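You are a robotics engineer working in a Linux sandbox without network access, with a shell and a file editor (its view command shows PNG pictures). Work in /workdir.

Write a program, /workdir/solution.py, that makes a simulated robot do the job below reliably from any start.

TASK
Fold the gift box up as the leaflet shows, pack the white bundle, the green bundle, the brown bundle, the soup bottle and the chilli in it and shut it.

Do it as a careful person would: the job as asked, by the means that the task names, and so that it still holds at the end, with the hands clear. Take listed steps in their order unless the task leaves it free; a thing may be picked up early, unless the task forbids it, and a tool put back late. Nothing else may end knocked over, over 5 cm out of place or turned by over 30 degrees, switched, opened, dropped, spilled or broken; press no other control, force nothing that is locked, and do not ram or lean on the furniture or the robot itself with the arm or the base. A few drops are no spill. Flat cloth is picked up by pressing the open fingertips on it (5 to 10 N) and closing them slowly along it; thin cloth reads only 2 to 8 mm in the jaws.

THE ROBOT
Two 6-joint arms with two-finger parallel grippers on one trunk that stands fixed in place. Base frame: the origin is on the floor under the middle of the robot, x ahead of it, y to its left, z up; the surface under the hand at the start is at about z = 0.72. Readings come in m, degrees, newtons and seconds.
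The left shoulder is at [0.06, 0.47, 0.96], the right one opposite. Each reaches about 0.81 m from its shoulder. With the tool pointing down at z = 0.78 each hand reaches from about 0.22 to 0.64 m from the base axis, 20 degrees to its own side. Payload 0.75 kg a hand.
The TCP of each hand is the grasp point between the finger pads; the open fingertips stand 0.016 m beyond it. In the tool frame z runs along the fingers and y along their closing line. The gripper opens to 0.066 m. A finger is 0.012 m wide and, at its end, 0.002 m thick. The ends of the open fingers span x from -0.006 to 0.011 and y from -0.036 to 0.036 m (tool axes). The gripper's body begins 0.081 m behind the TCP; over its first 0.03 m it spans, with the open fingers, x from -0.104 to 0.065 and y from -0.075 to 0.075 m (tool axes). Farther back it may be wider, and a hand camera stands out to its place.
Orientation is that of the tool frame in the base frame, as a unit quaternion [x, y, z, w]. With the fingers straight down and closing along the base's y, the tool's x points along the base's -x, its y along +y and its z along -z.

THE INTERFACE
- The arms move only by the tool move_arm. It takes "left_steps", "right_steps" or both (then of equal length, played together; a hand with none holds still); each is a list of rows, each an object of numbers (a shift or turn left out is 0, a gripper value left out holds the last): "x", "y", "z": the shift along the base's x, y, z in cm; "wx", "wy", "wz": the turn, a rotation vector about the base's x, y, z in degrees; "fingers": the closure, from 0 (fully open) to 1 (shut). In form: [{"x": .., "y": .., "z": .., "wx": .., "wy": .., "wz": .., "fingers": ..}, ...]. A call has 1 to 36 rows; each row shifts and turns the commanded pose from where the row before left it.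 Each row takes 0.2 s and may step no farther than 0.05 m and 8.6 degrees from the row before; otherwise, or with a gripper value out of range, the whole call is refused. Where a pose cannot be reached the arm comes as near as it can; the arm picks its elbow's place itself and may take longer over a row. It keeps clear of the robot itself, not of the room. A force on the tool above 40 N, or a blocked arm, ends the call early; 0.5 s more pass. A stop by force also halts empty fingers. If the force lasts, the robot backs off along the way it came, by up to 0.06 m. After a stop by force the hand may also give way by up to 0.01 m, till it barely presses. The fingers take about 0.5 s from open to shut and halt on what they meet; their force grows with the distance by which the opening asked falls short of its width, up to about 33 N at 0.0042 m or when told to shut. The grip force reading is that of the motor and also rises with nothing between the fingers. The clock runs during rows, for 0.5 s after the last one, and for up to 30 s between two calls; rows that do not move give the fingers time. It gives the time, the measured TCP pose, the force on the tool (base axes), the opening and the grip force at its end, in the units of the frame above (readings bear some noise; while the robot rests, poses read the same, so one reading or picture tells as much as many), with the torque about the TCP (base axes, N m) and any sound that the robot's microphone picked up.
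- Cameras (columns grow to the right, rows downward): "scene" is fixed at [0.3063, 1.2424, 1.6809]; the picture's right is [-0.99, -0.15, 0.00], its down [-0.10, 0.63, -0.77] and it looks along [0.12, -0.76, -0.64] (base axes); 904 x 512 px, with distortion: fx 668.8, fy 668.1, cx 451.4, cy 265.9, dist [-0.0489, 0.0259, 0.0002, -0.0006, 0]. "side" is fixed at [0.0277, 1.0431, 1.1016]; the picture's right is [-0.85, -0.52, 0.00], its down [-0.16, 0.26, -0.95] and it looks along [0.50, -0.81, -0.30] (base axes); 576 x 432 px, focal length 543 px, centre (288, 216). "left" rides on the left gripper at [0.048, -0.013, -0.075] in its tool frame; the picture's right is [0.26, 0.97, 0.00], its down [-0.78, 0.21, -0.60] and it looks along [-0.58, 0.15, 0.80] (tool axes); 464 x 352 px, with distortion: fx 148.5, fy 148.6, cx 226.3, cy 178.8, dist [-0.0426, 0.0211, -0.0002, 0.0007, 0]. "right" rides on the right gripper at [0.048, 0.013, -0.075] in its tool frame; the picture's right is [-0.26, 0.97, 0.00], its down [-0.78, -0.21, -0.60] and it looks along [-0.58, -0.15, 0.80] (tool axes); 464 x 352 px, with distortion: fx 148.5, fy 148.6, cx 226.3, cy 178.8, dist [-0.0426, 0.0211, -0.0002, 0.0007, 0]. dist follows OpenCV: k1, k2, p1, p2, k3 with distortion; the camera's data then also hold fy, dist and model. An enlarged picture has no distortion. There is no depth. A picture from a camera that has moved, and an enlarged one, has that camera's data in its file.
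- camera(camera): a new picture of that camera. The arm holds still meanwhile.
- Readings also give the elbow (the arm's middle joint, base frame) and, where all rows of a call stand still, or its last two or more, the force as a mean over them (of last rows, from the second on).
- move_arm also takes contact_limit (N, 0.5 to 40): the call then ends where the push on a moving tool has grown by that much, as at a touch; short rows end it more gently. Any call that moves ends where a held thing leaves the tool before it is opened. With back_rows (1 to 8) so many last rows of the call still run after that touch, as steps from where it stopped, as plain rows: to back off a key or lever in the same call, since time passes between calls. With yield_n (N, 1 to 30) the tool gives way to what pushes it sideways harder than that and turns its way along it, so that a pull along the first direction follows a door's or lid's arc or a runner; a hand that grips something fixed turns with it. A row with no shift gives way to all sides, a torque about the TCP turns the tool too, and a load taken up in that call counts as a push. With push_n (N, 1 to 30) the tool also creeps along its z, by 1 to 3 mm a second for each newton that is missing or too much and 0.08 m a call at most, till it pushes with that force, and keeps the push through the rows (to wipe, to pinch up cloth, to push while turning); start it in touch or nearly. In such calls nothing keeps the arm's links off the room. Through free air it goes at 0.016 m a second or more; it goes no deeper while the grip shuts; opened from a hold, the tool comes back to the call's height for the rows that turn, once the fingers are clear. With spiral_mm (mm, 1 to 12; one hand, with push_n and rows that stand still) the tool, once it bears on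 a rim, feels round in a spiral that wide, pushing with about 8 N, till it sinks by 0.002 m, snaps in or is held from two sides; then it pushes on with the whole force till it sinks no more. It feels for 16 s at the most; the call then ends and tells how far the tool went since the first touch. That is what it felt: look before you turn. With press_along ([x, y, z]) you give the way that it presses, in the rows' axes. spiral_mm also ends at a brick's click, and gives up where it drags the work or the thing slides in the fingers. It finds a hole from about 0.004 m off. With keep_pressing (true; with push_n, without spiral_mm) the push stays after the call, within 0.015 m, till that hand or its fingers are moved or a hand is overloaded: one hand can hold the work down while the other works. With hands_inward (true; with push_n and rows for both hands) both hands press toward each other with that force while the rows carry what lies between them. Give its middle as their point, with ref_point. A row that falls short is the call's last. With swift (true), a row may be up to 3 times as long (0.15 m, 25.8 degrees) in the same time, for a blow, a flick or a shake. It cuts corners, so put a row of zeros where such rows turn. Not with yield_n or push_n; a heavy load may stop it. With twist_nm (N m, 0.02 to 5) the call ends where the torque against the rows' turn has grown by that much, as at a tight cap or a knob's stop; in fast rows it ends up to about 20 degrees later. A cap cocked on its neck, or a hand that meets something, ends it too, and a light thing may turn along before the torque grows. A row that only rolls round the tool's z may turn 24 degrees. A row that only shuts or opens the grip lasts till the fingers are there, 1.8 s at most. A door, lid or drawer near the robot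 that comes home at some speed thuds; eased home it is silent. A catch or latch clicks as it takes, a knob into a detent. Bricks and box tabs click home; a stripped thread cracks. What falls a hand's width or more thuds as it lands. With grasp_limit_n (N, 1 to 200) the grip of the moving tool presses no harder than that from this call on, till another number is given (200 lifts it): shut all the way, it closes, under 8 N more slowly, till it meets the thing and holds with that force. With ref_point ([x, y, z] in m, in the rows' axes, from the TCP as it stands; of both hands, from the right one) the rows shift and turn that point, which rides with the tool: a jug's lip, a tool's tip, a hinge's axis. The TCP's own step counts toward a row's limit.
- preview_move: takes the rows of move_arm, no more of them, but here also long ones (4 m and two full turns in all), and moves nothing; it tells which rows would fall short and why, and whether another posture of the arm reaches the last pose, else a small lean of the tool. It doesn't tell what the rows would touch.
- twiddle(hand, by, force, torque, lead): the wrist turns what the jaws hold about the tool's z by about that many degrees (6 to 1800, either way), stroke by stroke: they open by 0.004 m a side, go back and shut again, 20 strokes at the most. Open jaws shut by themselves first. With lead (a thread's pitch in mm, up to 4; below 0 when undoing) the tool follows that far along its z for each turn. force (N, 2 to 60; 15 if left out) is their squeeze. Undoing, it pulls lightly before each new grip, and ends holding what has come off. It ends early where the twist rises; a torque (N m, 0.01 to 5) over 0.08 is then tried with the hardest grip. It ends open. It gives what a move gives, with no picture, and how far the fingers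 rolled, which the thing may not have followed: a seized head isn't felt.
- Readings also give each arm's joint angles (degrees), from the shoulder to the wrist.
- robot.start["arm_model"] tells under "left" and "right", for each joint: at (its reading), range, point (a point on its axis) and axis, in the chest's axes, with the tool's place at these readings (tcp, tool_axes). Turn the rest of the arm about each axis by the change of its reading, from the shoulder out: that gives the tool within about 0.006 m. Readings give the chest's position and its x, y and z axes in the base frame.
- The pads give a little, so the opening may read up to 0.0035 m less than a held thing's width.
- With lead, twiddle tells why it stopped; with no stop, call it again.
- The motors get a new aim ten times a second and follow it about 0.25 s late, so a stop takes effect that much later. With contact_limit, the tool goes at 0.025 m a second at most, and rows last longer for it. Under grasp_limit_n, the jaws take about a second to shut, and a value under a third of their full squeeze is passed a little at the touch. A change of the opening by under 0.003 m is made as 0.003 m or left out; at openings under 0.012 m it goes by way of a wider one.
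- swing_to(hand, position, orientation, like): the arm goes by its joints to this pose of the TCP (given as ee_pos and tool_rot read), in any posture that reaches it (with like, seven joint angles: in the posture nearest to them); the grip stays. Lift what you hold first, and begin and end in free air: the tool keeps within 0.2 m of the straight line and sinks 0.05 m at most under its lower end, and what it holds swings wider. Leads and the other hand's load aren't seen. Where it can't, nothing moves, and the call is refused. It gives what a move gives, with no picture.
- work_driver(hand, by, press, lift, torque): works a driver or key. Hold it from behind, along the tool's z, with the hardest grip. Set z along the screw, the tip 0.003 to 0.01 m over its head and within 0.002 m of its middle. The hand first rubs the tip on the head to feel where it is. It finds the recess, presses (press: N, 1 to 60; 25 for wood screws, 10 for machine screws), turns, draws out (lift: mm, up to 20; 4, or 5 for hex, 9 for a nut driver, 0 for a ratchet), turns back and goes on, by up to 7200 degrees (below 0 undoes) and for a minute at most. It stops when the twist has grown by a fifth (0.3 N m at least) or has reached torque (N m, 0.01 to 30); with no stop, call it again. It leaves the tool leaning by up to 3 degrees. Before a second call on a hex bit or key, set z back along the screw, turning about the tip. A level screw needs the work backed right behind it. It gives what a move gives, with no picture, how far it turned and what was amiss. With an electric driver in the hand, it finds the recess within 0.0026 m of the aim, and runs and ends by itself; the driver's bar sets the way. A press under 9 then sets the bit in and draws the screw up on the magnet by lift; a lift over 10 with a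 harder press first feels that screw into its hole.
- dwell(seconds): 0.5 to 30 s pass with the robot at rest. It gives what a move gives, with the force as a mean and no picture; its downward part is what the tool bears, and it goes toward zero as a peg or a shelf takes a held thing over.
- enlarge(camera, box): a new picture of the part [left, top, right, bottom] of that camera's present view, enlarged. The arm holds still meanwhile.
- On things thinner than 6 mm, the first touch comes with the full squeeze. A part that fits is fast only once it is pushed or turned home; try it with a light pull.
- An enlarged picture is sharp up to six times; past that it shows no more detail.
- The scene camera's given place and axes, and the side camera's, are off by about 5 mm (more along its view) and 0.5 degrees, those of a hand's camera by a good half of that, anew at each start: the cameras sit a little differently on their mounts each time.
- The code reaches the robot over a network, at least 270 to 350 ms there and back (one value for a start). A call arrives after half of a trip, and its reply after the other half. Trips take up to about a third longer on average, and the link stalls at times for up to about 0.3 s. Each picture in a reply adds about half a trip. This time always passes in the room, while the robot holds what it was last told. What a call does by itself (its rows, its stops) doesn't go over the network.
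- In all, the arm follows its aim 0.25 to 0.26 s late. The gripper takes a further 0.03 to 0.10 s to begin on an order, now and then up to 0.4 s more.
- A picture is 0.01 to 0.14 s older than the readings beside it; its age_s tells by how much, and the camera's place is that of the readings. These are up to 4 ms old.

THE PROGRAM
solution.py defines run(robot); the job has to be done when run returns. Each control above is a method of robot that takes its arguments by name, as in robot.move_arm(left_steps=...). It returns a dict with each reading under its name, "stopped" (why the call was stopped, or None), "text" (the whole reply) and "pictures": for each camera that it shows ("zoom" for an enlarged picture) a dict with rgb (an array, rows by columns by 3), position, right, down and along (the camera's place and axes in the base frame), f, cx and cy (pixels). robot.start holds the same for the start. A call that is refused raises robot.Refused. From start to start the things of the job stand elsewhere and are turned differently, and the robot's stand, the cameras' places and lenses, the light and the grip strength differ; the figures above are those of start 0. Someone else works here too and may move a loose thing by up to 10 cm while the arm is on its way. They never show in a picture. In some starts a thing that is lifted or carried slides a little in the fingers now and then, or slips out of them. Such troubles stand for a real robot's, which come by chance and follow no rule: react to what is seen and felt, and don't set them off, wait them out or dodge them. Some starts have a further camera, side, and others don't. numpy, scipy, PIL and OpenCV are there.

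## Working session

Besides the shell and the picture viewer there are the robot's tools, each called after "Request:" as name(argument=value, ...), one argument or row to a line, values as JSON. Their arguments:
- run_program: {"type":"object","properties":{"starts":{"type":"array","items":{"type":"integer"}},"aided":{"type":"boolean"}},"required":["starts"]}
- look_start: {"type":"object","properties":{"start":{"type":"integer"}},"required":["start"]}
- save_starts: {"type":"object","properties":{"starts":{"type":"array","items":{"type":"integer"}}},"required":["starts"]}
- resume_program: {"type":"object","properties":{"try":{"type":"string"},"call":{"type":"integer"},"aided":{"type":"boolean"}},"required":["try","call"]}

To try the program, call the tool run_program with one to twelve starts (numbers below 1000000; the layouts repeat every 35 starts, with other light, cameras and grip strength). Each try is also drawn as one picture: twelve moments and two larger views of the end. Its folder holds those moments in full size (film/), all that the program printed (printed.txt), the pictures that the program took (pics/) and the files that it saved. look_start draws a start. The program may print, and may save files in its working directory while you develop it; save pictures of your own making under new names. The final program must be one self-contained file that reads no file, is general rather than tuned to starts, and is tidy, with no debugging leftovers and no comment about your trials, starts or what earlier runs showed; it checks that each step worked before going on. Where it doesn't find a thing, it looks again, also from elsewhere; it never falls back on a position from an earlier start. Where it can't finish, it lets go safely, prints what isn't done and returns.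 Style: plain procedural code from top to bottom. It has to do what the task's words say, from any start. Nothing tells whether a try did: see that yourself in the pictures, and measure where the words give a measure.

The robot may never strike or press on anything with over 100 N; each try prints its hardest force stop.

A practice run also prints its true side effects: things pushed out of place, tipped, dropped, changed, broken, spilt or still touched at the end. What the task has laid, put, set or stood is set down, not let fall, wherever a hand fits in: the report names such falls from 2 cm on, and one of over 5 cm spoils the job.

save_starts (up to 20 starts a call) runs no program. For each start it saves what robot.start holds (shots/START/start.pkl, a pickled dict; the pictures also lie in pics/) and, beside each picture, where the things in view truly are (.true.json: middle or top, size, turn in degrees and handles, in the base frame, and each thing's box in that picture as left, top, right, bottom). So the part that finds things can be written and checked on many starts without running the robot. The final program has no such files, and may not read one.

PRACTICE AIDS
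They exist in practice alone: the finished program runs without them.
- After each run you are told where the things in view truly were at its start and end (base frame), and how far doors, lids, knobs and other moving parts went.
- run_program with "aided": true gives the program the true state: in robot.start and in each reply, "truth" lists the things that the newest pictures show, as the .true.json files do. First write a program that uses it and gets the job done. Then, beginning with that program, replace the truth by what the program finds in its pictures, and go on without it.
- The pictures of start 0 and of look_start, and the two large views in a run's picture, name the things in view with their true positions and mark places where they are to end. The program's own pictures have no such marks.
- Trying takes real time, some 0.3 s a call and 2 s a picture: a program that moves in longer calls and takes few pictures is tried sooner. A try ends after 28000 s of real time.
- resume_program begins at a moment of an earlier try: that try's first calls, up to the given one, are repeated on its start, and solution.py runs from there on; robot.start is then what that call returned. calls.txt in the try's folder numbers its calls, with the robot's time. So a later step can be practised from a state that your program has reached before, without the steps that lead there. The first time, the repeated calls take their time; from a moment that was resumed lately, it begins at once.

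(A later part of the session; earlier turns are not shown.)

Request:
run_program(
  starts=[112,116,123],
)

```text
start 112: the program ran to its end; ended at 1818 s after 762 calls; force stops 0; side effects: none; picture: runs/081_start112/film.png
truly, at the start (base frame, m): gift box middle [0.378, 0.171, 0.721], turned -6.0 degrees; white bundle middle [0.377, -0.069, 0.73], turned -6.0 degrees; gift box inside top [0.378, 0.173, 0.723], turned -6.0 degrees; green bundle middle [0.509, -0.294, 0.73], turned 177.0 degrees; brown bundle middle [0.586, -0.085, 0.73], turned -17.0 degrees; soup bottle middle [0.607, -0.234, 0.732], turned 180.0 degrees; chilli middle [0.43, -0.197, 0.733], turned -16.0 degrees; gift box front wall middle [0.366, 0.064, 0.721], turned to -0.0 degrees (shut 90.0, open 0.0); gift box wall top middle [0.363, 0.034, 0.721], turned to -0.0 degrees (shut 90.0, open 0.0); gift box right side middle [0.505, 0.158, 0.721], turned to 0.0 degrees (shut 90.0, open 0.0); gift box right front ear middle [0.494, 0.051, 0.721], turned to -0.0 degrees (shut 90.0, open 0.0); gift box inner wall middle [0.36, 0.005, 0.721], turned to -0.0 degrees (shut 90.0, open 0.0); gift box back wall middle [0.389, 0.279, 0.721], turned to -0.0 degrees (shut 90.0, open 0.0); gift box left side middle [0.25, 0.185, 0.721], turned to -0.0 degrees (shut 90.0, open 0.0); gift box left front ear middle [0.239, 0.078, 0.721], turned to -0.0 degrees (shut 90.0, open 0.0); gift box right back ear middle [0.516, 0.265, 0.721], turned to 0.0 degrees (shut 90.0, open 0.0)
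truly, at the end (base frame, m): gift box middle [0.407, -0.057, 0.721], turned -1.0 degrees; white bundle middle [0.406, -0.109, 0.733], turned -4.0 degrees; gift box inside top [0.407, -0.056, 0.723], turned -1.0 degrees; green bundle middle [0.407, -0.077, 0.733], turned 179.0 degrees; brown bundle middle [0.403, -0.047, 0.733], turned -1.0 degrees; soup bottle middle [0.435, -0.01, 0.735], turned -1.0 degrees; chilli middle [0.354, -0.008, 0.736], turned -106.0 degrees; gift box wall top middle [0.406, -0.136, 0.775], turned to 85.4 degrees (shut 90.0, open 0.0); gift box front wall middle [0.406, -0.139, 0.748], turned to 89.5 degrees (shut 90.0, open 0.0); gift box left front ear middle [0.334, -0.135, 0.748], turned to 89.6 degrees (shut 90.0, open 0.0); gift box inner wall middle [0.406, -0.132, 0.749], turned to 93.8 degrees (shut 90.0, open 0.0); gift box lid flap middle [0.406, -0.128, 0.746], turned to 86.8 degrees (shut 90.0, open 0.0); gift box right front ear middle [0.479, -0.136, 0.748], turned to 89.6 degrees (shut 90.0, open 0.0); gift box lid middle [0.407, -0.052, 0.771], turned to 93.3 degrees (shut 90.0, open 0.0); gift box left side middle [0.305, -0.057, 0.748], turned to 89.6 degrees (shut 90.0, open 0.0); gift box left lid wing middle [0.311, -0.053, 0.751], turned to 92.3 degrees (shut 90.0, open 0.0)
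truly, parts that move: gift box front wall turns from 90 (shut) to 0 (open) degrees: -0 at the start, -0.1 to 90.5 on the way, 89.5 at the end; gift box wall top turns from 90 (shut) to 0 (open) degrees: -0 at the start, -0.2 to 97.4 on the way, 85.4 at the end; gift box right side turns from 90 (shut) to 0 (open) degrees: 0 at the start, 0 to 160.4 on the way, 89.6 at the end; gift box right front ear turns from 90 (shut) to 0 (open) degrees: -0 at the start, -76.8 to 155.2 on the way, 89.6 at the end; gift box inner wall turns from 90 (shut) to 0 (open) degrees: -0 at the start, -0.1 to 110.6 on the way, 93.8 at the end; gift box back wall turns from 90 (shut) to 0 (open) degrees: -0 at the start, -1 to 90.5 on the way, 89.2 at the end; gift box left side turns from 90 (shut) to 0 (open) degrees: -0 at the start, -0 to 157.6 on the way, 89.6 at the end; gift box left front ear turns from 90 (shut) to 0 (open) degrees: -0 at the start, -68.1 to 156.1 on the way, 89.6 at the end
The box is folded, packed and shut.

start 116: the program ran to its end; ended at 1836 s after 783 calls; force stops 0; side effects: none; picture: runs/081_start116/film.png
truly, at the start (base frame, m): gift box middle [0.418, 0.135, 0.721], turned -30.0 degrees; white bundle middle [0.46, -0.124, 0.73], turned -3.0 degrees; gift box inside top [0.419, 0.136, 0.723], turned -30.0 degrees; green bundle middle [0.512, -0.406, 0.73], turned 12.0 degrees; brown bundle middle [0.364, -0.271, 0.73], turned -141.0 degrees; soup bottle middle [0.599, -0.29, 0.732], turned -38.0 degrees; chilli middle [0.547, -0.189, 0.733], turned -116.0 degrees; gift box front wall middle [0.364, 0.041, 0.721], turned to -0.0 degrees (shut 90.0, open 0.0); gift box wall top middle [0.349, 0.015, 0.721], turned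 to -0.0 degrees (shut 90.0, open 0.0); gift box inner wall middle [0.335, -0.011, 0.721], turned to -0.0 degrees (shut 90.0, open 0.0); gift box left front ear middle [0.253, 0.104, 0.721], turned to -0.0 degrees (shut 90.0, open 0.0); gift box right front ear middle [0.476, -0.022, 0.721], turned to -0.0 degrees (shut 90.0, open 0.0); gift box left side middle [0.306, 0.198, 0.721], turned to 0.0 degrees (shut 90.0, open 0.0); gift box right side middle [0.529, 0.071, 0.721], turned to 0.0 degrees (shut 90.0, open 0.0); gift box back wall middle [0.471, 0.229, 0.721], turned to -0.0 degrees (shut 90.0, open 0.0); gift box left back ear middle [0.36, 0.291, 0.721], turned to 0.0 degrees (shut 90.0, open 0.0)
truly, at the end (base frame, m): gift box middle [0.402, -0.063, 0.721], turned -3.0 degrees; white bundle middle [0.398, -0.119, 0.734], turned -2.0 degrees; gift box inside top [0.402, -0.062, 0.723], turned -3.0 degrees; green bundle middle [0.396, -0.077, 0.734], turned -4.0 degrees; brown bundle middle [0.403, -0.051, 0.733], turned -4.0 degrees; soup bottle middle [0.432, -0.016, 0.735], turned -3.0 degrees; chilli middle [0.351, -0.008, 0.736], turned -59.0 degrees; gift box wall top middle [0.398, -0.142, 0.775], turned to 83.6 degrees (shut 90.0, open 0.0); gift box front wall middle [0.398, -0.145, 0.748], turned to 89.5 degrees (shut 90.0, open 0.0); gift box inner wall middle [0.398, -0.138, 0.749], turned to 95.6 degrees (shut 90.0, open 0.0); gift box left front ear middle [0.326, -0.138, 0.748], turned to 89.6 degrees (shut 90.0, open 0.0); gift box lid flap middle [0.398, -0.135, 0.747], turned to 88.6 degrees (shut 90.0, open 0.0); gift box right front ear middle [0.47, -0.145, 0.748], turned to 89.6 degrees (shut 90.0, open 0.0); gift box lid middle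 [0.402, -0.059, 0.772], turned to 91.7 degrees (shut 90.0, open 0.0); gift box left lid wing middle [0.305, -0.056, 0.751], turned to 90.6 degrees (shut 90.0, open 0.0); gift box left side middle [0.3, -0.058, 0.748], turned to 89.4 degrees (shut 90.0, open 0.0)
truly, parts that move: gift box front wall turns from 90 (shut) to 0 (open) degrees: -0 at the start, -0.1 to 90.5 on the way, 89.5 at the end; gift box wall top turns from 90 (shut) to 0 (open) degrees: -0 at the start, -0 to 97.1 on the way, 83.6 at the end; gift box inner wall turns from 90 (shut) to 0 (open) degrees: -0 at the start, -0 to 110.6 on the way, 95.6 at the end; gift box left front ear turns from 90 (shut) to 0 (open) degrees: -0 at the start, -53.7 to 154.8 on the way, 89.6 at the end; gift box right front ear turns from 90 (shut) to 0 (open) degrees: -0 at the start, -76.6 to 153.3 on the way, 89.6 at the end; gift box left side turns from 90 (shut) to 0 (open) degrees: 0 at the start, 0 to 153.2 on the way, 89.4 at the end; gift box right side turns from 90 (shut) to 0 (open) degrees: 0 at the start, 0 to 160.4 on the way, 89.3 at the end; gift box back wall turns from 90 (shut) to 0 (open) degrees: -0 at the start, -0.6 to 90.5 on the way, 90.2 at the end
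The box is folded, packed and shut.

start 123: the program ran to its end; ended at 1695 s after 726 calls; force stops 0; side effects: none; picture: runs/081_start123/film.png
truly, at the start (base frame, m): gift box middle [0.366, 0.159, 0.721], turned 23.0 degrees; white bundle middle [0.544, -0.19, 0.73], turned 97.0 degrees; gift box inside top [0.365, 0.16, 0.723], turned 23.0 degrees; green bundle middle [0.352, -0.168, 0.73], turned -40.0 degrees; brown bundle middle [0.381, -0.38, 0.73], turned 87.0 degrees; soup bottle middle [0.466, -0.219, 0.732], turned -100.0 degrees; chilli middle [0.521, -0.347, 0.733], turned -7.0 degrees; gift box front wall middle [0.409, 0.059, 0.721], turned to -0.0 degrees (shut 90.0, open 0.0); gift box left front ear middle [0.291, 0.01, 0.721], turned to -0.0 degrees (shut 90.0, open 0.0); gift box wall top middle [0.42, 0.032, 0.721], turned to -0.0 degrees (shut 90.0, open 0.0); gift box inner wall middle [0.432, 0.005, 0.721], turned to -0.0 degrees (shut 90.0, open 0.0); gift box left side middle [0.248, 0.108, 0.721], turned to 0.0 degrees (shut 90.0, open 0.0); gift box right front ear middle [0.526, 0.11, 0.721], turned to -0.0 degrees (shut 90.0, open 0.0); gift box back wall middle [0.323, 0.258, 0.721], turned to -0.0 degrees (shut 90.0, open 0.0); gift box left back ear middle [0.206, 0.207, 0.721], turned to 0.0 degrees (shut 90.0, open 0.0); gift box right side middle [0.484, 0.209, 0.721], turned to 0.0 degrees (shut 90.0, open 0.0)
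truly, at the end (base frame, m): gift box middle [0.407, -0.062, 0.721], turned 0.0 degrees; white bundle middle [0.403, -0.113, 0.734], turned 179.0 degrees; gift box inside top [0.407, -0.06, 0.723], turned 0.0 degrees; green bundle middle [0.405, -0.083, 0.733], turned -2.0 degrees; brown bundle middle [0.404, -0.049, 0.733], turned 0.0 degrees; soup bottle middle [0.433, -0.013, 0.735], turned 0.0 degrees; chilli middle [0.356, -0.01, 0.736], turned 52.0 degrees; gift box wall top middle [0.406, -0.14, 0.775], turned to 81.7 degrees (shut 90.0, open 0.0); gift box front wall middle [0.406, -0.143, 0.748], turned to 89.5 degrees (shut 90.0, open 0.0); gift box left front ear middle [0.334, -0.139, 0.748], turned to 89.6 degrees (shut 90.0, open 0.0); gift box inner wall middle [0.406, -0.136, 0.749], turned to 97.5 degrees (shut 90.0, open 0.0); gift box lid flap middle [0.406, -0.133, 0.746], turned to 87.2 degrees (shut 90.0, open 0.0); gift box right front ear middle [0.478, -0.141, 0.748], turned to 89.6 degrees (shut 90.0, open 0.0); gift box lid middle [0.407, -0.056, 0.771], turned to 92.9 degrees (shut 90.0, open 0.0); gift box left lid wing middle [0.31, -0.058, 0.751], turned to 91.7 degrees (shut 90.0, open 0.0); gift box left side middle [0.305, -0.061, 0.748], turned to 89.7 degrees (shut 90.0, open 0.0)
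truly, parts that move: gift box front wall turns from 90 (shut) to 0 (open) degrees: -0 at the start, -0.1 to 90.5 on the way, 89.5 at the end; gift box left front ear turns from 90 (shut) to 0 (open) degrees: -0 at the start, -65 to 156.2 on the way, 89.6 at the end; gift box wall top turns from 90 (shut) to 0 (open) degrees: -0 at the start, -0.1 to 97.2 on the way, 81.7 at the end; gift box inner wall turns from 90 (shut) to 0 (open) degrees: -0 at the start, -0 to 110.9 on the way, 97.5 at the end; gift box left side turns from 90 (shut) to 0 (open) degrees: 0 at the start, 0 to 156.7 on the way, 89.7 at the end; gift box right front ear turns from 90 (shut) to 0 (open) degrees: -0 at the start, -77.3 to 156.7 on the way, 89.6 at the end; gift box back wall turns from 90 (shut) to 0 (open) degrees: -0 at the start, -1.1 to 90.5 on the way, 89.5 at the end; gift box left back ear turns from 90 (shut) to 0 (open) degrees: 0 at the start, -65 to 158.5 on the way, 89.6 at the end
The box is folded, packed and shut.
```

View /workdir/runs/081_start116/film.png

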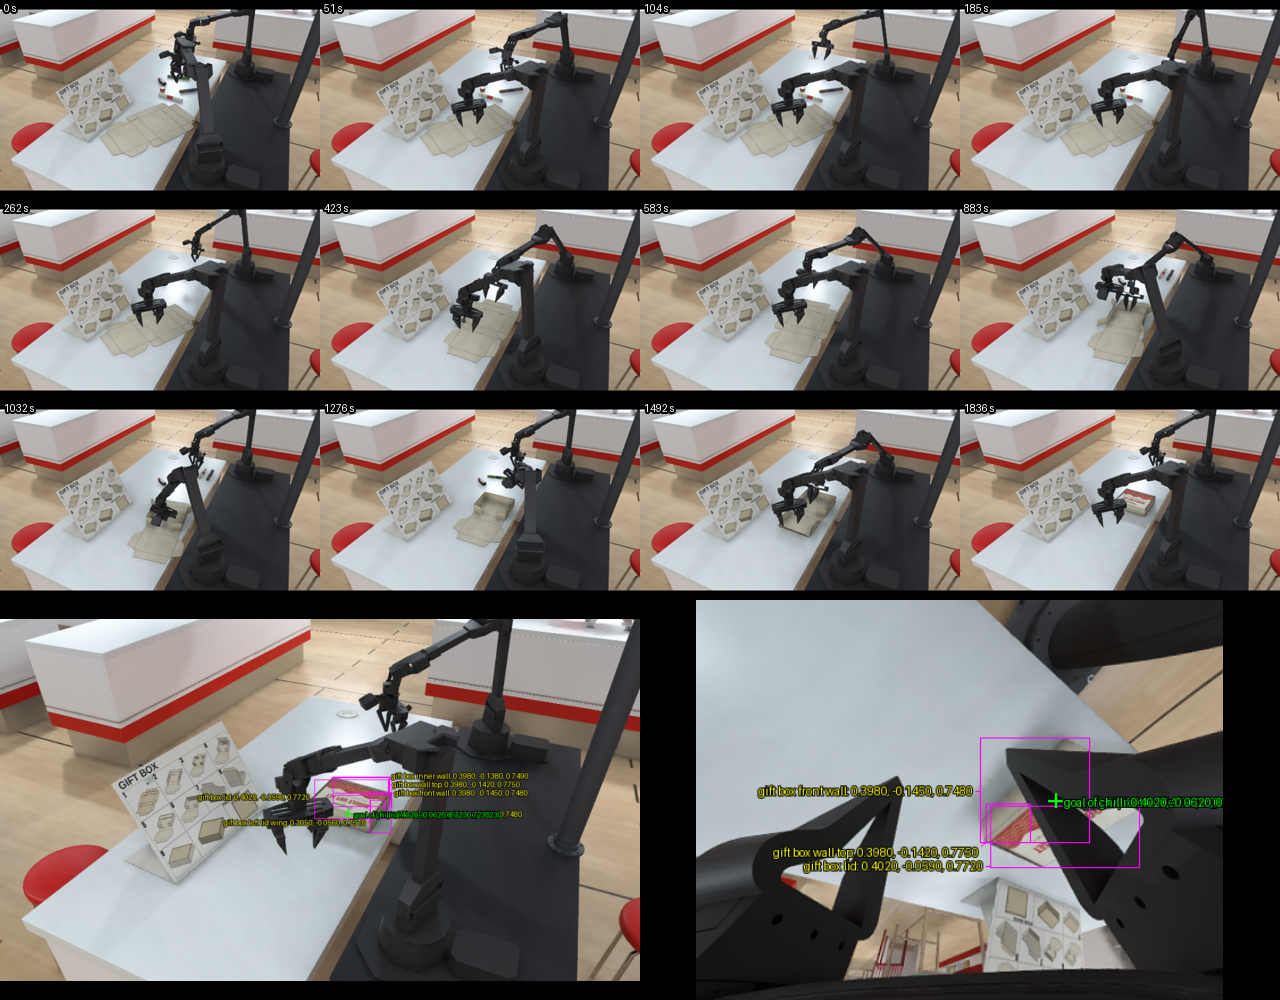

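Request:
run_program(
  starts=[20,21,22,23,24,25,26,27,28,29,30,31],
)

```text
start 20: the program ran to its end; ended at 1910 s after 834 calls; force stops 0; side effects: none; picture: runs/082_start20/film.png
truly, at the start (base frame, m): gift box middle [0.375, 0.244, 0.721], turned -28.0 degrees; white bundle middle [0.474, -0.02, 0.73], turned -1.0 degrees; gift box inside top [0.376, 0.245, 0.723], turned -28.0 degrees; green bundle middle [0.573, -0.14, 0.73], turned -113.0 degrees; brown bundle middle [0.313, -0.274, 0.73], turned 71.0 degrees; soup bottle middle [0.409, -0.213, 0.732], turned -126.0 degrees; chilli middle [0.358, -0.079, 0.733], turned -1.0 degrees; gift box front wall middle [0.325, 0.148, 0.721], turned to -0.0 degrees (shut 90.0, open 0.0); gift box wall top middle [0.311, 0.122, 0.721], turned to -0.0 degrees (shut 90.0, open 0.0); gift box inner wall middle [0.297, 0.096, 0.721], turned to -0.0 degrees (shut 90.0, open 0.0); gift box left front ear middle [0.212, 0.208, 0.721], turned to -0.0 degrees (shut 90.0, open 0.0); gift box right front ear middle [0.438, 0.089, 0.721], turned to -0.0 degrees (shut 90.0, open 0.0); gift box left side middle [0.261, 0.303, 0.721], turned to 0.0 degrees (shut 90.0, open 0.0); gift box right side middle [0.488, 0.184, 0.721], turned to 0.0 degrees (shut 90.0, open 0.0); gift box back wall middle [0.425, 0.34, 0.721], turned to -0.0 degrees (shut 90.0, open 0.0); gift box left back ear middle [0.312, 0.399, 0.721], turned to 0.0 degrees (shut 90.0, open 0.0)
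truly, at the end (base frame, m): gift box middle [0.396, -0.075, 0.721], turned 0.0 degrees; white bundle middle [0.395, -0.118, 0.733], turned 1.0 degrees; gift box inside top [0.396, -0.073, 0.723], turned 0.0 degrees; green bundle middle [0.397, -0.092, 0.733], turned 0.0 degrees; brown bundle middle [0.399, -0.061, 0.733], turned -180.0 degrees; soup bottle middle [0.424, -0.024, 0.735], turned 0.0 degrees; chilli middle [0.342, -0.02, 0.736], turned -118.0 degrees; gift box wall top middle [0.397, -0.153, 0.775], turned to 85.6 degrees (shut 90.0, open 0.0); gift box front wall middle [0.397, -0.157, 0.748], turned to 89.5 degrees (shut 90.0, open 0.0); gift box left front ear middle [0.325, -0.154, 0.748], turned to 89.6 degrees (shut 90.0, open 0.0); gift box inner wall middle [0.397, -0.15, 0.749], turned to 93.6 degrees (shut 90.0, open 0.0); gift box lid flap middle [0.397, -0.146, 0.746], turned to 88.1 degrees (shut 90.0, open 0.0); gift box right front ear middle [0.469, -0.153, 0.748], turned to 89.6 degrees (shut 90.0, open 0.0); gift box lid middle [0.396, -0.07, 0.771], turned to 92.1 degrees (shut 90.0, open 0.0); gift box left lid wing middle [0.3, -0.073, 0.751], turned to 91.0 degrees (shut 90.0, open 0.0); gift box left side middle [0.295, -0.076, 0.748], turned to 89.5 degrees (shut 90.0, open 0.0)
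truly, parts that move: gift box front wall turns from 90 (shut) to 0 (open) degrees: -0 at the start, -0.1 to 90.5 on the way, 89.5 at the end; gift box wall top turns from 90 (shut) to 0 (open) degrees: -0 at the start, -0.3 to 97.5 on the way, 85.6 at the end; gift box inner wall turns from 90 (shut) to 0 (open) degrees: -0 at the start, -0 to 110.3 on the way, 93.6 at the end; gift box left front ear turns from 90 (shut) to 0 (open) degrees: -0 at the start, -44.6 to 156 on the way, 89.6 at the end; gift box right front ear turns from 90 (shut) to 0 (open) degrees: -0 at the start, -78.2 to 156.6 on the way, 89.6 at the end; gift box left side turns from 90 (shut) to 0 (open) degrees: 0 at the start, 0 to 150.8 on the way, 89.5 at the end; gift box right side turns from 90 (shut) to 0 (open) degrees: 0 at the start, 0 to 160.9 on the way, 89.5 at the end; gift box back wall turns from 90 (shut) to 0 (open) degrees: -0 at the start, -0.8 to 90.5 on the way, 90.3 at the end
The box is folded, packed and shut.

start 21: the program ran to its end; ended at 1867 s after 794 calls; force stops 0; side effects: none; picture: runs/082_start21/film.png
truly, at the start (base frame, m): gift box middle [0.402, 0.144, 0.721], turned 0.0 degrees; white bundle middle [0.465, -0.148, 0.73], turned -171.0 degrees; gift box inside top [0.402, 0.146, 0.723], turned 0.0 degrees; green bundle middle [0.522, -0.049, 0.73], turned -162.0 degrees; brown bundle middle [0.437, -0.222, 0.73], turned -4.0 degrees; soup bottle middle [0.492, -0.289, 0.732], turned -177.0 degrees; chilli middle [0.613, -0.29, 0.733], turned 24.0 degrees; gift box left side middle [0.274, 0.144, 0.721], turned to -0.0 degrees (shut 90.0, open 0.0); gift box left front ear middle [0.274, 0.037, 0.722], turned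 to -0.0 degrees (shut 90.0, open 0.0); gift box front wall middle [0.402, 0.036, 0.721], turned to -0.0 degrees (shut 90.0, open 0.0); gift box wall top middle [0.402, 0.006, 0.721], turned to -0.0 degrees (shut 90.0, open 0.0); gift box left back ear middle [0.275, 0.252, 0.721], turned to 0.0 degrees (shut 90.0, open 0.0); gift box inner wall middle [0.402, -0.024, 0.721], turned to 0.0 degrees (shut 90.0, open 0.0); gift box back wall middle [0.403, 0.252, 0.721], turned to -0.0 degrees (shut 90.0, open 0.0); gift box right side middle [0.53, 0.144, 0.721], turned to 0.0 degrees (shut 90.0, open 0.0); gift box right front ear middle [0.53, 0.036, 0.721], turned to -0.0 degrees (shut 90.0, open 0.0)
truly, at the end (base frame, m): gift box middle [0.401, -0.064, 0.721], turned -1.0 degrees; white bundle middle [0.399, -0.116, 0.734], turned 0.0 degrees; gift box inside top [0.401, -0.062, 0.723], turned -1.0 degrees; green bundle middle [0.399, -0.079, 0.733], turned 179.0 degrees; brown bundle middle [0.401, -0.051, 0.733], turned -1.0 degrees; soup bottle middle [0.427, -0.015, 0.735], turned -1.0 degrees; chilli middle [0.349, -0.012, 0.736], turned -154.0 degrees; gift box wall top middle [0.4, -0.143, 0.774], turned to 90.8 degrees (shut 90.0, open 0.0); gift box front wall middle [0.4, -0.146, 0.748], turned to 89.5 degrees (shut 90.0, open 0.0); gift box left front ear middle [0.327, -0.141, 0.748], turned to 89.6 degrees (shut 90.0, open 0.0); gift box inner wall middle [0.4, -0.139, 0.748], turned to 88.4 degrees (shut 90.0, open 0.0); gift box lid flap middle [0.4, -0.135, 0.746], turned to 86.9 degrees (shut 90.0, open 0.0); gift box right front ear middle [0.472, -0.144, 0.748], turned to 89.6 degrees (shut 90.0, open 0.0); gift box lid middle [0.401, -0.059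, 0.771], turned to 93.1 degrees (shut 90.0, open 0.0); gift box left lid wing middle [0.305, -0.06, 0.751], turned to 93.5 degrees (shut 90.0, open 0.0); gift box left side middle [0.299, -0.063, 0.748], turned to 89.5 degrees (shut 90.0, open 0.0)
truly, parts that move: gift box left side turns from 90 (shut) to 0 (open) degrees: -0 at the start, -0 to 157.6 on the way, 89.5 at the end; gift box left front ear turns from 90 (shut) to 0 (open) degrees: -0 at the start, -67.7 to 155.3 on the way, 89.6 at the end; gift box front wall turns from 90 (shut) to 0 (open) degrees: -0 at the start, -0.1 to 90.5 on the way, 89.5 at the end; gift box wall top turns from 90 (shut) to 0 (open) degrees: -0 at the start, -0.2 to 97.7 on the way, 90.8 at the end; gift box left back ear turns from 90 (shut) to 0 (open) degrees: 0 at the start, -67.7 to 156.2 on the way, 89.6 at the end; gift box inner wall turns from 90 (shut) to 0 (open) degrees: 0 at the start, 0 to 110.5 on the way, 88.4 at the end; gift box back wall turns from 90 (shut) to 0 (open) degrees: -0 at the start, -0.5 to 90.5 on the way, 89.4 at the end; gift box right side turns from 90 (shut) to 0 (open) degrees: 0 at the start, 0 to 160.6 on the way, 89.5 at the end
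The box is folded, packed and shut.

start 22: the program ran to its end; ended at 2045 s after 859 calls; force stops 0; side effects: none; picture: runs/082_start22/film.png
truly, at the start (base frame, m): gift box middle [0.405, 0.254, 0.721], turned -19.0 degrees; white bundle middle [0.377, -0.002, 0.73], turned -5.0 degrees; gift box inside top [0.406, 0.255, 0.723], turned -19.0 degrees; green bundle middle [0.401, -0.067, 0.73], turned 8.0 degrees; brown bundle middle [0.386, -0.208, 0.73], turned -123.0 degrees; soup bottle middle [0.556, -0.115, 0.732], turned 123.0 degrees; chilli middle [0.498, -0.236, 0.733], turned 4.0 degrees; gift box front wall middle [0.369, 0.152, 0.721], turned to -0.0 degrees (shut 90.0, open 0.0); gift box wall top middle [0.359, 0.124, 0.721], turned to -0.0 degrees (shut 90.0, open 0.0); gift box left side middle [0.284, 0.296, 0.721], turned to 0.0 degrees (shut 90.0, open 0.0); gift box left front ear middle [0.249, 0.195, 0.721], turned to -0.0 degrees (shut 90.0, open 0.0); gift box inner wall middle [0.35, 0.096, 0.721], turned to -0.0 degrees (shut 90.0, open 0.0); gift box back wall middle [0.441, 0.356, 0.721], turned to -0.0 degrees (shut 90.0, open 0.0); gift box right side middle [0.526, 0.211, 0.721], turned to 0.0 degrees (shut 90.0, open 0.0); gift box right front ear middle [0.49, 0.11, 0.721], turned to -0.0 degrees (shut 90.0, open 0.0); gift box left back ear middle [0.32, 0.398, 0.721], turned to 0.0 degrees (shut 90.0, open 0.0)
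truly, at the end (base frame, m): gift box middle [0.402, -0.059, 0.721], turned 0.0 degrees; white bundle middle [0.402, -0.107, 0.733], turned 0.0 degrees; gift box inside top [0.402, -0.057, 0.723], turned 0.0 degrees; green bundle middle [0.403, -0.079, 0.733], turned -178.0 degrees; brown bundle middle [0.402, -0.047, 0.733], turned 0.0 degrees; soup bottle middle [0.428, -0.01, 0.735], turned -1.0 degrees; chilli middle [0.349, -0.006, 0.736], turned -116.0 degrees; gift box wall top middle [0.402, -0.137, 0.775], turned to 89.3 degrees (shut 90.0, open 0.0); gift box left front ear middle [0.33, -0.138, 0.748], turned to 89.6 degrees (shut 90.0, open 0.0); gift box front wall middle [0.402, -0.141, 0.748], turned to 89.5 degrees (shut 90.0, open 0.0); gift box inner wall middle [0.402, -0.134, 0.749], turned to 90.0 degrees (shut 90.0, open 0.0); gift box lid flap middle [0.402, -0.13, 0.746], turned to 87.5 degrees (shut 90.0, open 0.0); gift box right front ear middle [0.475, -0.137, 0.748], turned to 89.6 degrees (shut 90.0, open 0.0); gift box lid middle [0.402, -0.054, 0.771], turned to 92.7 degrees (shut 90.0, open 0.0); gift box left lid wing middle [0.307, -0.057, 0.751], turned to 95.2 degrees (shut 90.0, open 0.0); gift box left side middle [0.3, -0.06, 0.748], turned to 89.5 degrees (shut 90.0, open 0.0)
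truly, parts that move: gift box front wall turns from 90 (shut) to 0 (open) degrees: -0 at the start, -0.1 to 90.5 on the way, 89.5 at the end; gift box wall top turns from 90 (shut) to 0 (open) degrees: -0 at the start, -0.7 to 97.8 on the way, 89.3 at the end; gift box left side turns from 90 (shut) to 0 (open) degrees: 0 at the start, 0 to 158 on the way, 89.5 at the end; gift box left front ear turns from 90 (shut) to 0 (open) degrees: -0 at the start, -69.4 to 154.7 on the way, 89.6 at the end; gift box inner wall turns from 90 (shut) to 0 (open) degrees: -0 at the start, -0 to 109.6 on the way, 90 at the end; gift box back wall turns from 90 (shut) to 0 (open) degrees: -0 at the start, -0.4 to 90.5 on the way, 89.8 at the end; gift box right side turns from 90 (shut) to 0 (open) degrees: 0 at the start, 0 to 160.7 on the way, 89.5 at the end; gift box right front ear turns from 90 (shut) to 0 (open) degrees: -0 at the start, -77.6 to 153.1 on the way, 89.6 at the end
The box is folded, packed and shut.

start 23: the program ran to its end; ended at 1889 s after 807 calls; force stops 0; side effects: none; picture: runs/082_start23/film.png
truly, at the start (base frame, m): gift box middle [0.374, 0.226, 0.721], turned 8.0 degrees; white bundle middle [0.309, -0.028, 0.73], turned 0.0 degrees; gift box inside top [0.373, 0.228, 0.723], turned 8.0 degrees; green bundle middle [0.337, -0.135, 0.73], turned -145.0 degrees; brown bundle middle [0.508, -0.278, 0.73], turned -96.0 degrees; soup bottle middle [0.499, -0.037, 0.732], turned -129.0 degrees; chilli middle [0.388, -0.265, 0.733], turned -57.0 degrees; gift box front wall middle [0.389, 0.119, 0.721], turned to -0.0 degrees (shut 90.0, open 0.0); gift box wall top middle [0.393, 0.089, 0.721], turned to -0.0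 degrees (shut 90.0, open 0.0); gift box inner wall middle [0.397, 0.06, 0.721], turned to -0.0 degrees (shut 90.0, open 0.0); gift box left front ear middle [0.262, 0.101, 0.721], turned to -0.0 degrees (shut 90.0, open 0.0); gift box left side middle [0.247, 0.208, 0.721], turned to 0.0 degrees (shut 90.0, open 0.0); gift box right front ear middle [0.516, 0.138, 0.721], turned to -0.0 degrees (shut 90.0, open 0.0); gift box right side middle [0.5, 0.244, 0.721], turned to 0.0 degrees (shut 90.0, open 0.0); gift box back wall middle [0.358, 0.333, 0.721], turned to -0.0 degrees (shut 90.0, open 0.0); gift box left back ear middle [0.232, 0.314, 0.721], turned to 0.0 degrees (shut 90.0, open 0.0)
truly, at the end (base frame, m): gift box middle [0.405, -0.069, 0.721], turned 0.0 degrees; white bundle middle [0.404, -0.116, 0.733], turned 1.0 degrees; gift box inside top [0.405, -0.067, 0.723], turned 0.0 degrees; green bundle middle [0.402, -0.087, 0.733], turned 1.0 degrees; brown bundle middle [0.405, -0.058, 0.733], turned 0.0 degrees; soup bottle middle [0.433, -0.019, 0.735], turned 1.0 degrees; chilli middle [0.352, -0.018, 0.736], turned 5.0 degrees; gift box wall top middle [0.406, -0.147, 0.775], turned to 85.4 degrees (shut 90.0, open 0.0); gift box front wall middle [0.406, -0.151, 0.748], turned to 89.5 degrees (shut 90.0, open 0.0); gift box left front ear middle [0.333, -0.148, 0.748], turned to 89.6 degrees (shut 90.0, open 0.0); gift box inner wall middle [0.406, -0.143, 0.749], turned to 93.8 degrees (shut 90.0, open 0.0); gift box lid flap middle [0.406, -0.14, 0.748], turned to 88.7 degrees (shut 90.0, open 0.0); gift box right front ear middle [0.478, -0.146, 0.748], turned to 89.6 degrees (shut 90.0, open 0.0); gift box lid middle [0.405, -0.064,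 0.772], turned to 91.6 degrees (shut 90.0, open 0.0); gift box left lid wing middle [0.309, -0.067, 0.752], turned to 91.9 degrees (shut 90.0, open 0.0); gift box left side middle [0.303, -0.07, 0.748], turned to 89.4 degrees (shut 90.0, open 0.0)
truly, parts that move: gift box front wall turns from 90 (shut) to 0 (open) degrees: -0 at the start, -0.1 to 90.5 on the way, 89.5 at the end; gift box wall top turns from 90 (shut) to 0 (open) degrees: -0 at the start, -0.2 to 96.3 on the way, 85.4 at the end; gift box inner wall turns from 90 (shut) to 0 (open) degrees: -0 at the start, -0 to 110.2 on the way, 93.8 at the end; gift box left front ear turns from 90 (shut) to 0 (open) degrees: -0 at the start, -68.8 to 157 on the way, 89.6 at the end; gift box left side turns from 90 (shut) to 0 (open) degrees: 0 at the start, 0 to 157.9 on the way, 89.4 at the end; gift box right front ear turns from 90 (shut) to 0 (open) degrees: -0 at the start, -76.5 to 155.7 on the way, 89.6 at the end; gift box right side turns from 90 (shut) to 0 (open) degrees: 0 at the start, 0 to 160.3 on the way, 89.3 at the end; gift box back wall turns from 90 (shut) to 0 (open) degrees: -0 at the start, -1 to 90.5 on the way, 90.2 at the end
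The box is folded, packed and shut.

start 24: the program ran to its end; ended at 1895 s after 821 calls; force stops 0; side effects: none; picture: runs/082_start24/film.png
truly, at the start (base frame, m): gift box middle [0.332, 0.299, 0.721], turned 10.0 degrees; white bundle middle [0.313, -0.032, 0.73], turned -5.0 degrees; gift box inside top [0.332, 0.301, 0.723], turned 10.0 degrees; green bundle middle [0.618, -0.065, 0.73], turned 162.0 degrees; brown bundle middle [0.306, -0.216, 0.73], turned 64.0 degrees; soup bottle middle [0.443, -0.151, 0.732], turned -24.0 degrees; chilli middle [0.56, -0.175, 0.733], turned -65.0 degrees; gift box front wall middle [0.351, 0.193, 0.721], turned to -0.0 degrees (shut 90.0, open 0.0); gift box wall top middle [0.356, 0.163, 0.721], turned to -0.0 degrees (shut 90.0, open 0.0); gift box inner wall middle [0.361, 0.134, 0.721], turned to -0.0 degrees (shut 90.0, open 0.0); gift box right front ear middle [0.477, 0.215, 0.721], turned to -0.0 degrees (shut 90.0, open 0.0); gift box left front ear middle [0.224, 0.171, 0.721], turned to -0.0 degrees (shut 90.0, open 0.0); gift box right side middle [0.459, 0.321, 0.721], turned to 0.0 degrees (shut 90.0, open 0.0); gift box left side middle [0.206, 0.277, 0.721], turned to -0.0 degrees (shut 90.0, open 0.0); gift box back wall middle [0.314, 0.406, 0.721], turned to -0.0 degrees (shut 90.0, open 0.0); gift box right back ear middle [0.44, 0.427, 0.721], turned to 0.0 degrees (shut 90.0, open 0.0)
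truly, at the end (base frame, m): gift box middle [0.398, -0.07, 0.721], turned -1.0 degrees; white bundle middle [0.396, -0.115, 0.733], turned 0.0 degrees; gift box inside top [0.398, -0.068, 0.723], turned -1.0 degrees; green bundle middle [0.396, -0.089, 0.733], turned 179.0 degrees; brown bundle middle [0.398, -0.058, 0.733], turned 178.0 degrees; soup bottle middle [0.43, -0.022, 0.735], turned -2.0 degrees; chilli middle [0.346, -0.016, 0.736], turned -6.0 degrees; gift box wall top middle [0.396, -0.148, 0.775], turned to 89.7 degrees (shut 90.0, open 0.0); gift box front wall middle [0.396, -0.151, 0.748], turned to 89.5 degrees (shut 90.0, open 0.0); gift box left front ear middle [0.324, -0.146, 0.748], turned to 89.6 degrees (shut 90.0, open 0.0); gift box inner wall middle [0.396, -0.144, 0.748], turned to 89.5 degrees (shut 90.0, open 0.0); gift box lid flap middle [0.396, -0.14, 0.752], turned to 87.1 degrees (shut 90.0, open 0.0); gift box right front ear middle [0.468, -0.15, 0.748], turned to 89.6 degrees (shut 90.0, open 0.0); gift box lid middle [0.398, -0.062, 0.774], turned to 92.6 degrees (shut 90.0, open 0.0); gift box left lid wing middle [0.302, -0.064, 0.754], turned to 92.1 degrees (shut 90.0, open 0.0); gift box left side middle [0.296, -0.067, 0.748], turned to 89.6 degrees (shut 90.0, open 0.0)
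truly, parts that move: gift box front wall turns from 90 (shut) to 0 (open) degrees: -0 at the start, -0.1 to 90.5 on the way, 89.5 at the end; gift box wall top turns from 90 (shut) to 0 (open) degrees: -0 at the start, -0.2 to 97.8 on the way, 89.7 at the end; gift box inner wall turns from 90 (shut) to 0 (open) degrees: -0 at the start, -0 to 109.6 on the way, 89.5 at the end; gift box right front ear turns from 90 (shut) to 0 (open) degrees: -0 at the start, -77.2 to 153.2 on the way, 89.6 at the end; gift box left front ear turns from 90 (shut) to 0 (open) degrees: -0 at the start, -60.5 to 155.1 on the way, 89.6 at the end; gift box right side turns from 90 (shut) to 0 (open) degrees: 0 at the start, 0 to 160.6 on the way, 89.4 at the end; gift box left side turns from 90 (shut) to 0 (open) degrees: -0 at the start, -0 to 155.3 on the way, 89.6 at the end; gift box back wall turns from 90 (shut) to 0 (open) degrees: -0 at the start, -1.1 to 90.5 on the way, 87.6 at the end
The box is folded, packed and shut.

start 25: the program ran to its end; ended at 2111 s after 901 calls; force stops 0; side effects: none; picture: runs/082_start25/film.png
truly, at the start (base frame, m): gift box middle [0.394, 0.221, 0.721], turned 31.0 degrees; white bundle middle [0.405, -0.026, 0.73], turned 176.0 degrees; gift box inside top [0.393, 0.222, 0.723], turned 31.0 degrees; green bundle middle [0.393, -0.108, 0.73], turned -11.0 degrees; brown bundle middle [0.35, -0.174, 0.73], turned 0.0 degrees; soup bottle middle [0.59, -0.108, 0.732], turned 132.0 degrees; chilli middle [0.283, -0.233, 0.733], turned 115.0 degrees; gift box left side middle [0.284, 0.155, 0.721], turned to 0.0 degrees (shut 90.0, open 0.0); gift box left front ear middle [0.339, 0.063, 0.721], turned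 to -0.0 degrees (shut 90.0, open 0.0); gift box front wall middle [0.449, 0.127, 0.721], turned to -0.0 degrees (shut 90.0, open 0.0); gift box wall top middle [0.464, 0.101, 0.721], turned to -0.0 degrees (shut 90.0, open 0.0); gift box left back ear middle [0.229, 0.248, 0.721], turned to 0.0 degrees (shut 90.0, open 0.0); gift box inner wall middle [0.479, 0.076, 0.721], turned to -0.0 degrees (shut 90.0, open 0.0); gift box back wall middle [0.339, 0.314, 0.721], turned to -0.0 degrees (shut 90.0, open 0.0); gift box right side middle [0.505, 0.286, 0.721], turned to 0.0 degrees (shut 90.0, open 0.0); gift box right front ear middle [0.559, 0.193, 0.721], turned to -0.0 degrees (shut 90.0, open 0.0)
truly, at the end (base frame, m): gift box middle [0.398, -0.069, 0.721], turned -1.0 degrees; white bundle middle [0.396, -0.11, 0.733], turned 179.0 degrees; gift box inside top [0.399, -0.067, 0.723], turned -1.0 degrees; green bundle middle [0.397, -0.084, 0.733], turned -1.0 degrees; brown bundle middle [0.398, -0.052, 0.733], turned 179.0 degrees; soup bottle middle [0.43, -0.018, 0.735], turned 178.0 degrees; chilli middle [0.348, -0.011, 0.736], turned -6.0 degrees; gift box wall top middle [0.396, -0.147, 0.775], turned to 86.4 degrees (shut 90.0, open 0.0); gift box front wall middle [0.396, -0.15, 0.748], turned to 89.5 degrees (shut 90.0, open 0.0); gift box left front ear middle [0.324, -0.145, 0.748], turned to 89.6 degrees (shut 90.0, open 0.0); gift box inner wall middle [0.397, -0.143, 0.749], turned to 92.9 degrees (shut 90.0, open 0.0); gift box lid flap middle [0.397, -0.14, 0.747], turned to 88.5 degrees (shut 90.0, open 0.0); gift box right front ear middle [0.469, -0.149, 0.748], turned to 89.6 degrees (shut 90.0, open 0.0); gift box lid middle [0.399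, -0.064, 0.772], turned to 91.8 degrees (shut 90.0, open 0.0); gift box left lid wing middle [0.302, -0.064, 0.751], turned to 91.5 degrees (shut 90.0, open 0.0); gift box left side middle [0.297, -0.066, 0.748], turned to 89.5 degrees (shut 90.0, open 0.0)
truly, parts that move: gift box left side turns from 90 (shut) to 0 (open) degrees: 0 at the start, 0 to 157.7 on the way, 89.5 at the end; gift box left front ear turns from 90 (shut) to 0 (open) degrees: -0 at the start, -68.4 to 157.1 on the way, 89.6 at the end; gift box front wall turns from 90 (shut) to 0 (open) degrees: -0 at the start, -0.1 to 90.5 on the way, 89.5 at the end; gift box wall top turns from 90 (shut) to 0 (open) degrees: -0 at the start, -0.2 to 97.3 on the way, 86.4 at the end; gift box left back ear turns from 90 (shut) to 0 (open) degrees: 0 at the start, -68.3 to 157.8 on the way, 89.8 at the end; gift box inner wall turns from 90 (shut) to 0 (open) degrees: -0 at the start, -0 to 109 on the way, 92.9 at the end; gift box back wall turns from 90 (shut) to 0 (open) degrees: -0 at the start, -0.6 to 90.5 on the way, 90.3 at the end; gift box right side turns from 90 (shut) to 0 (open) degrees: 0 at the start, 0 to 160.5 on the way, 89.5 at the end
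The box is folded, packed and shut.

start 26: the program ran to its end; ended at 2007 s after 870 calls; force stops 0; side effects: none; picture: runs/082_start26/film.png
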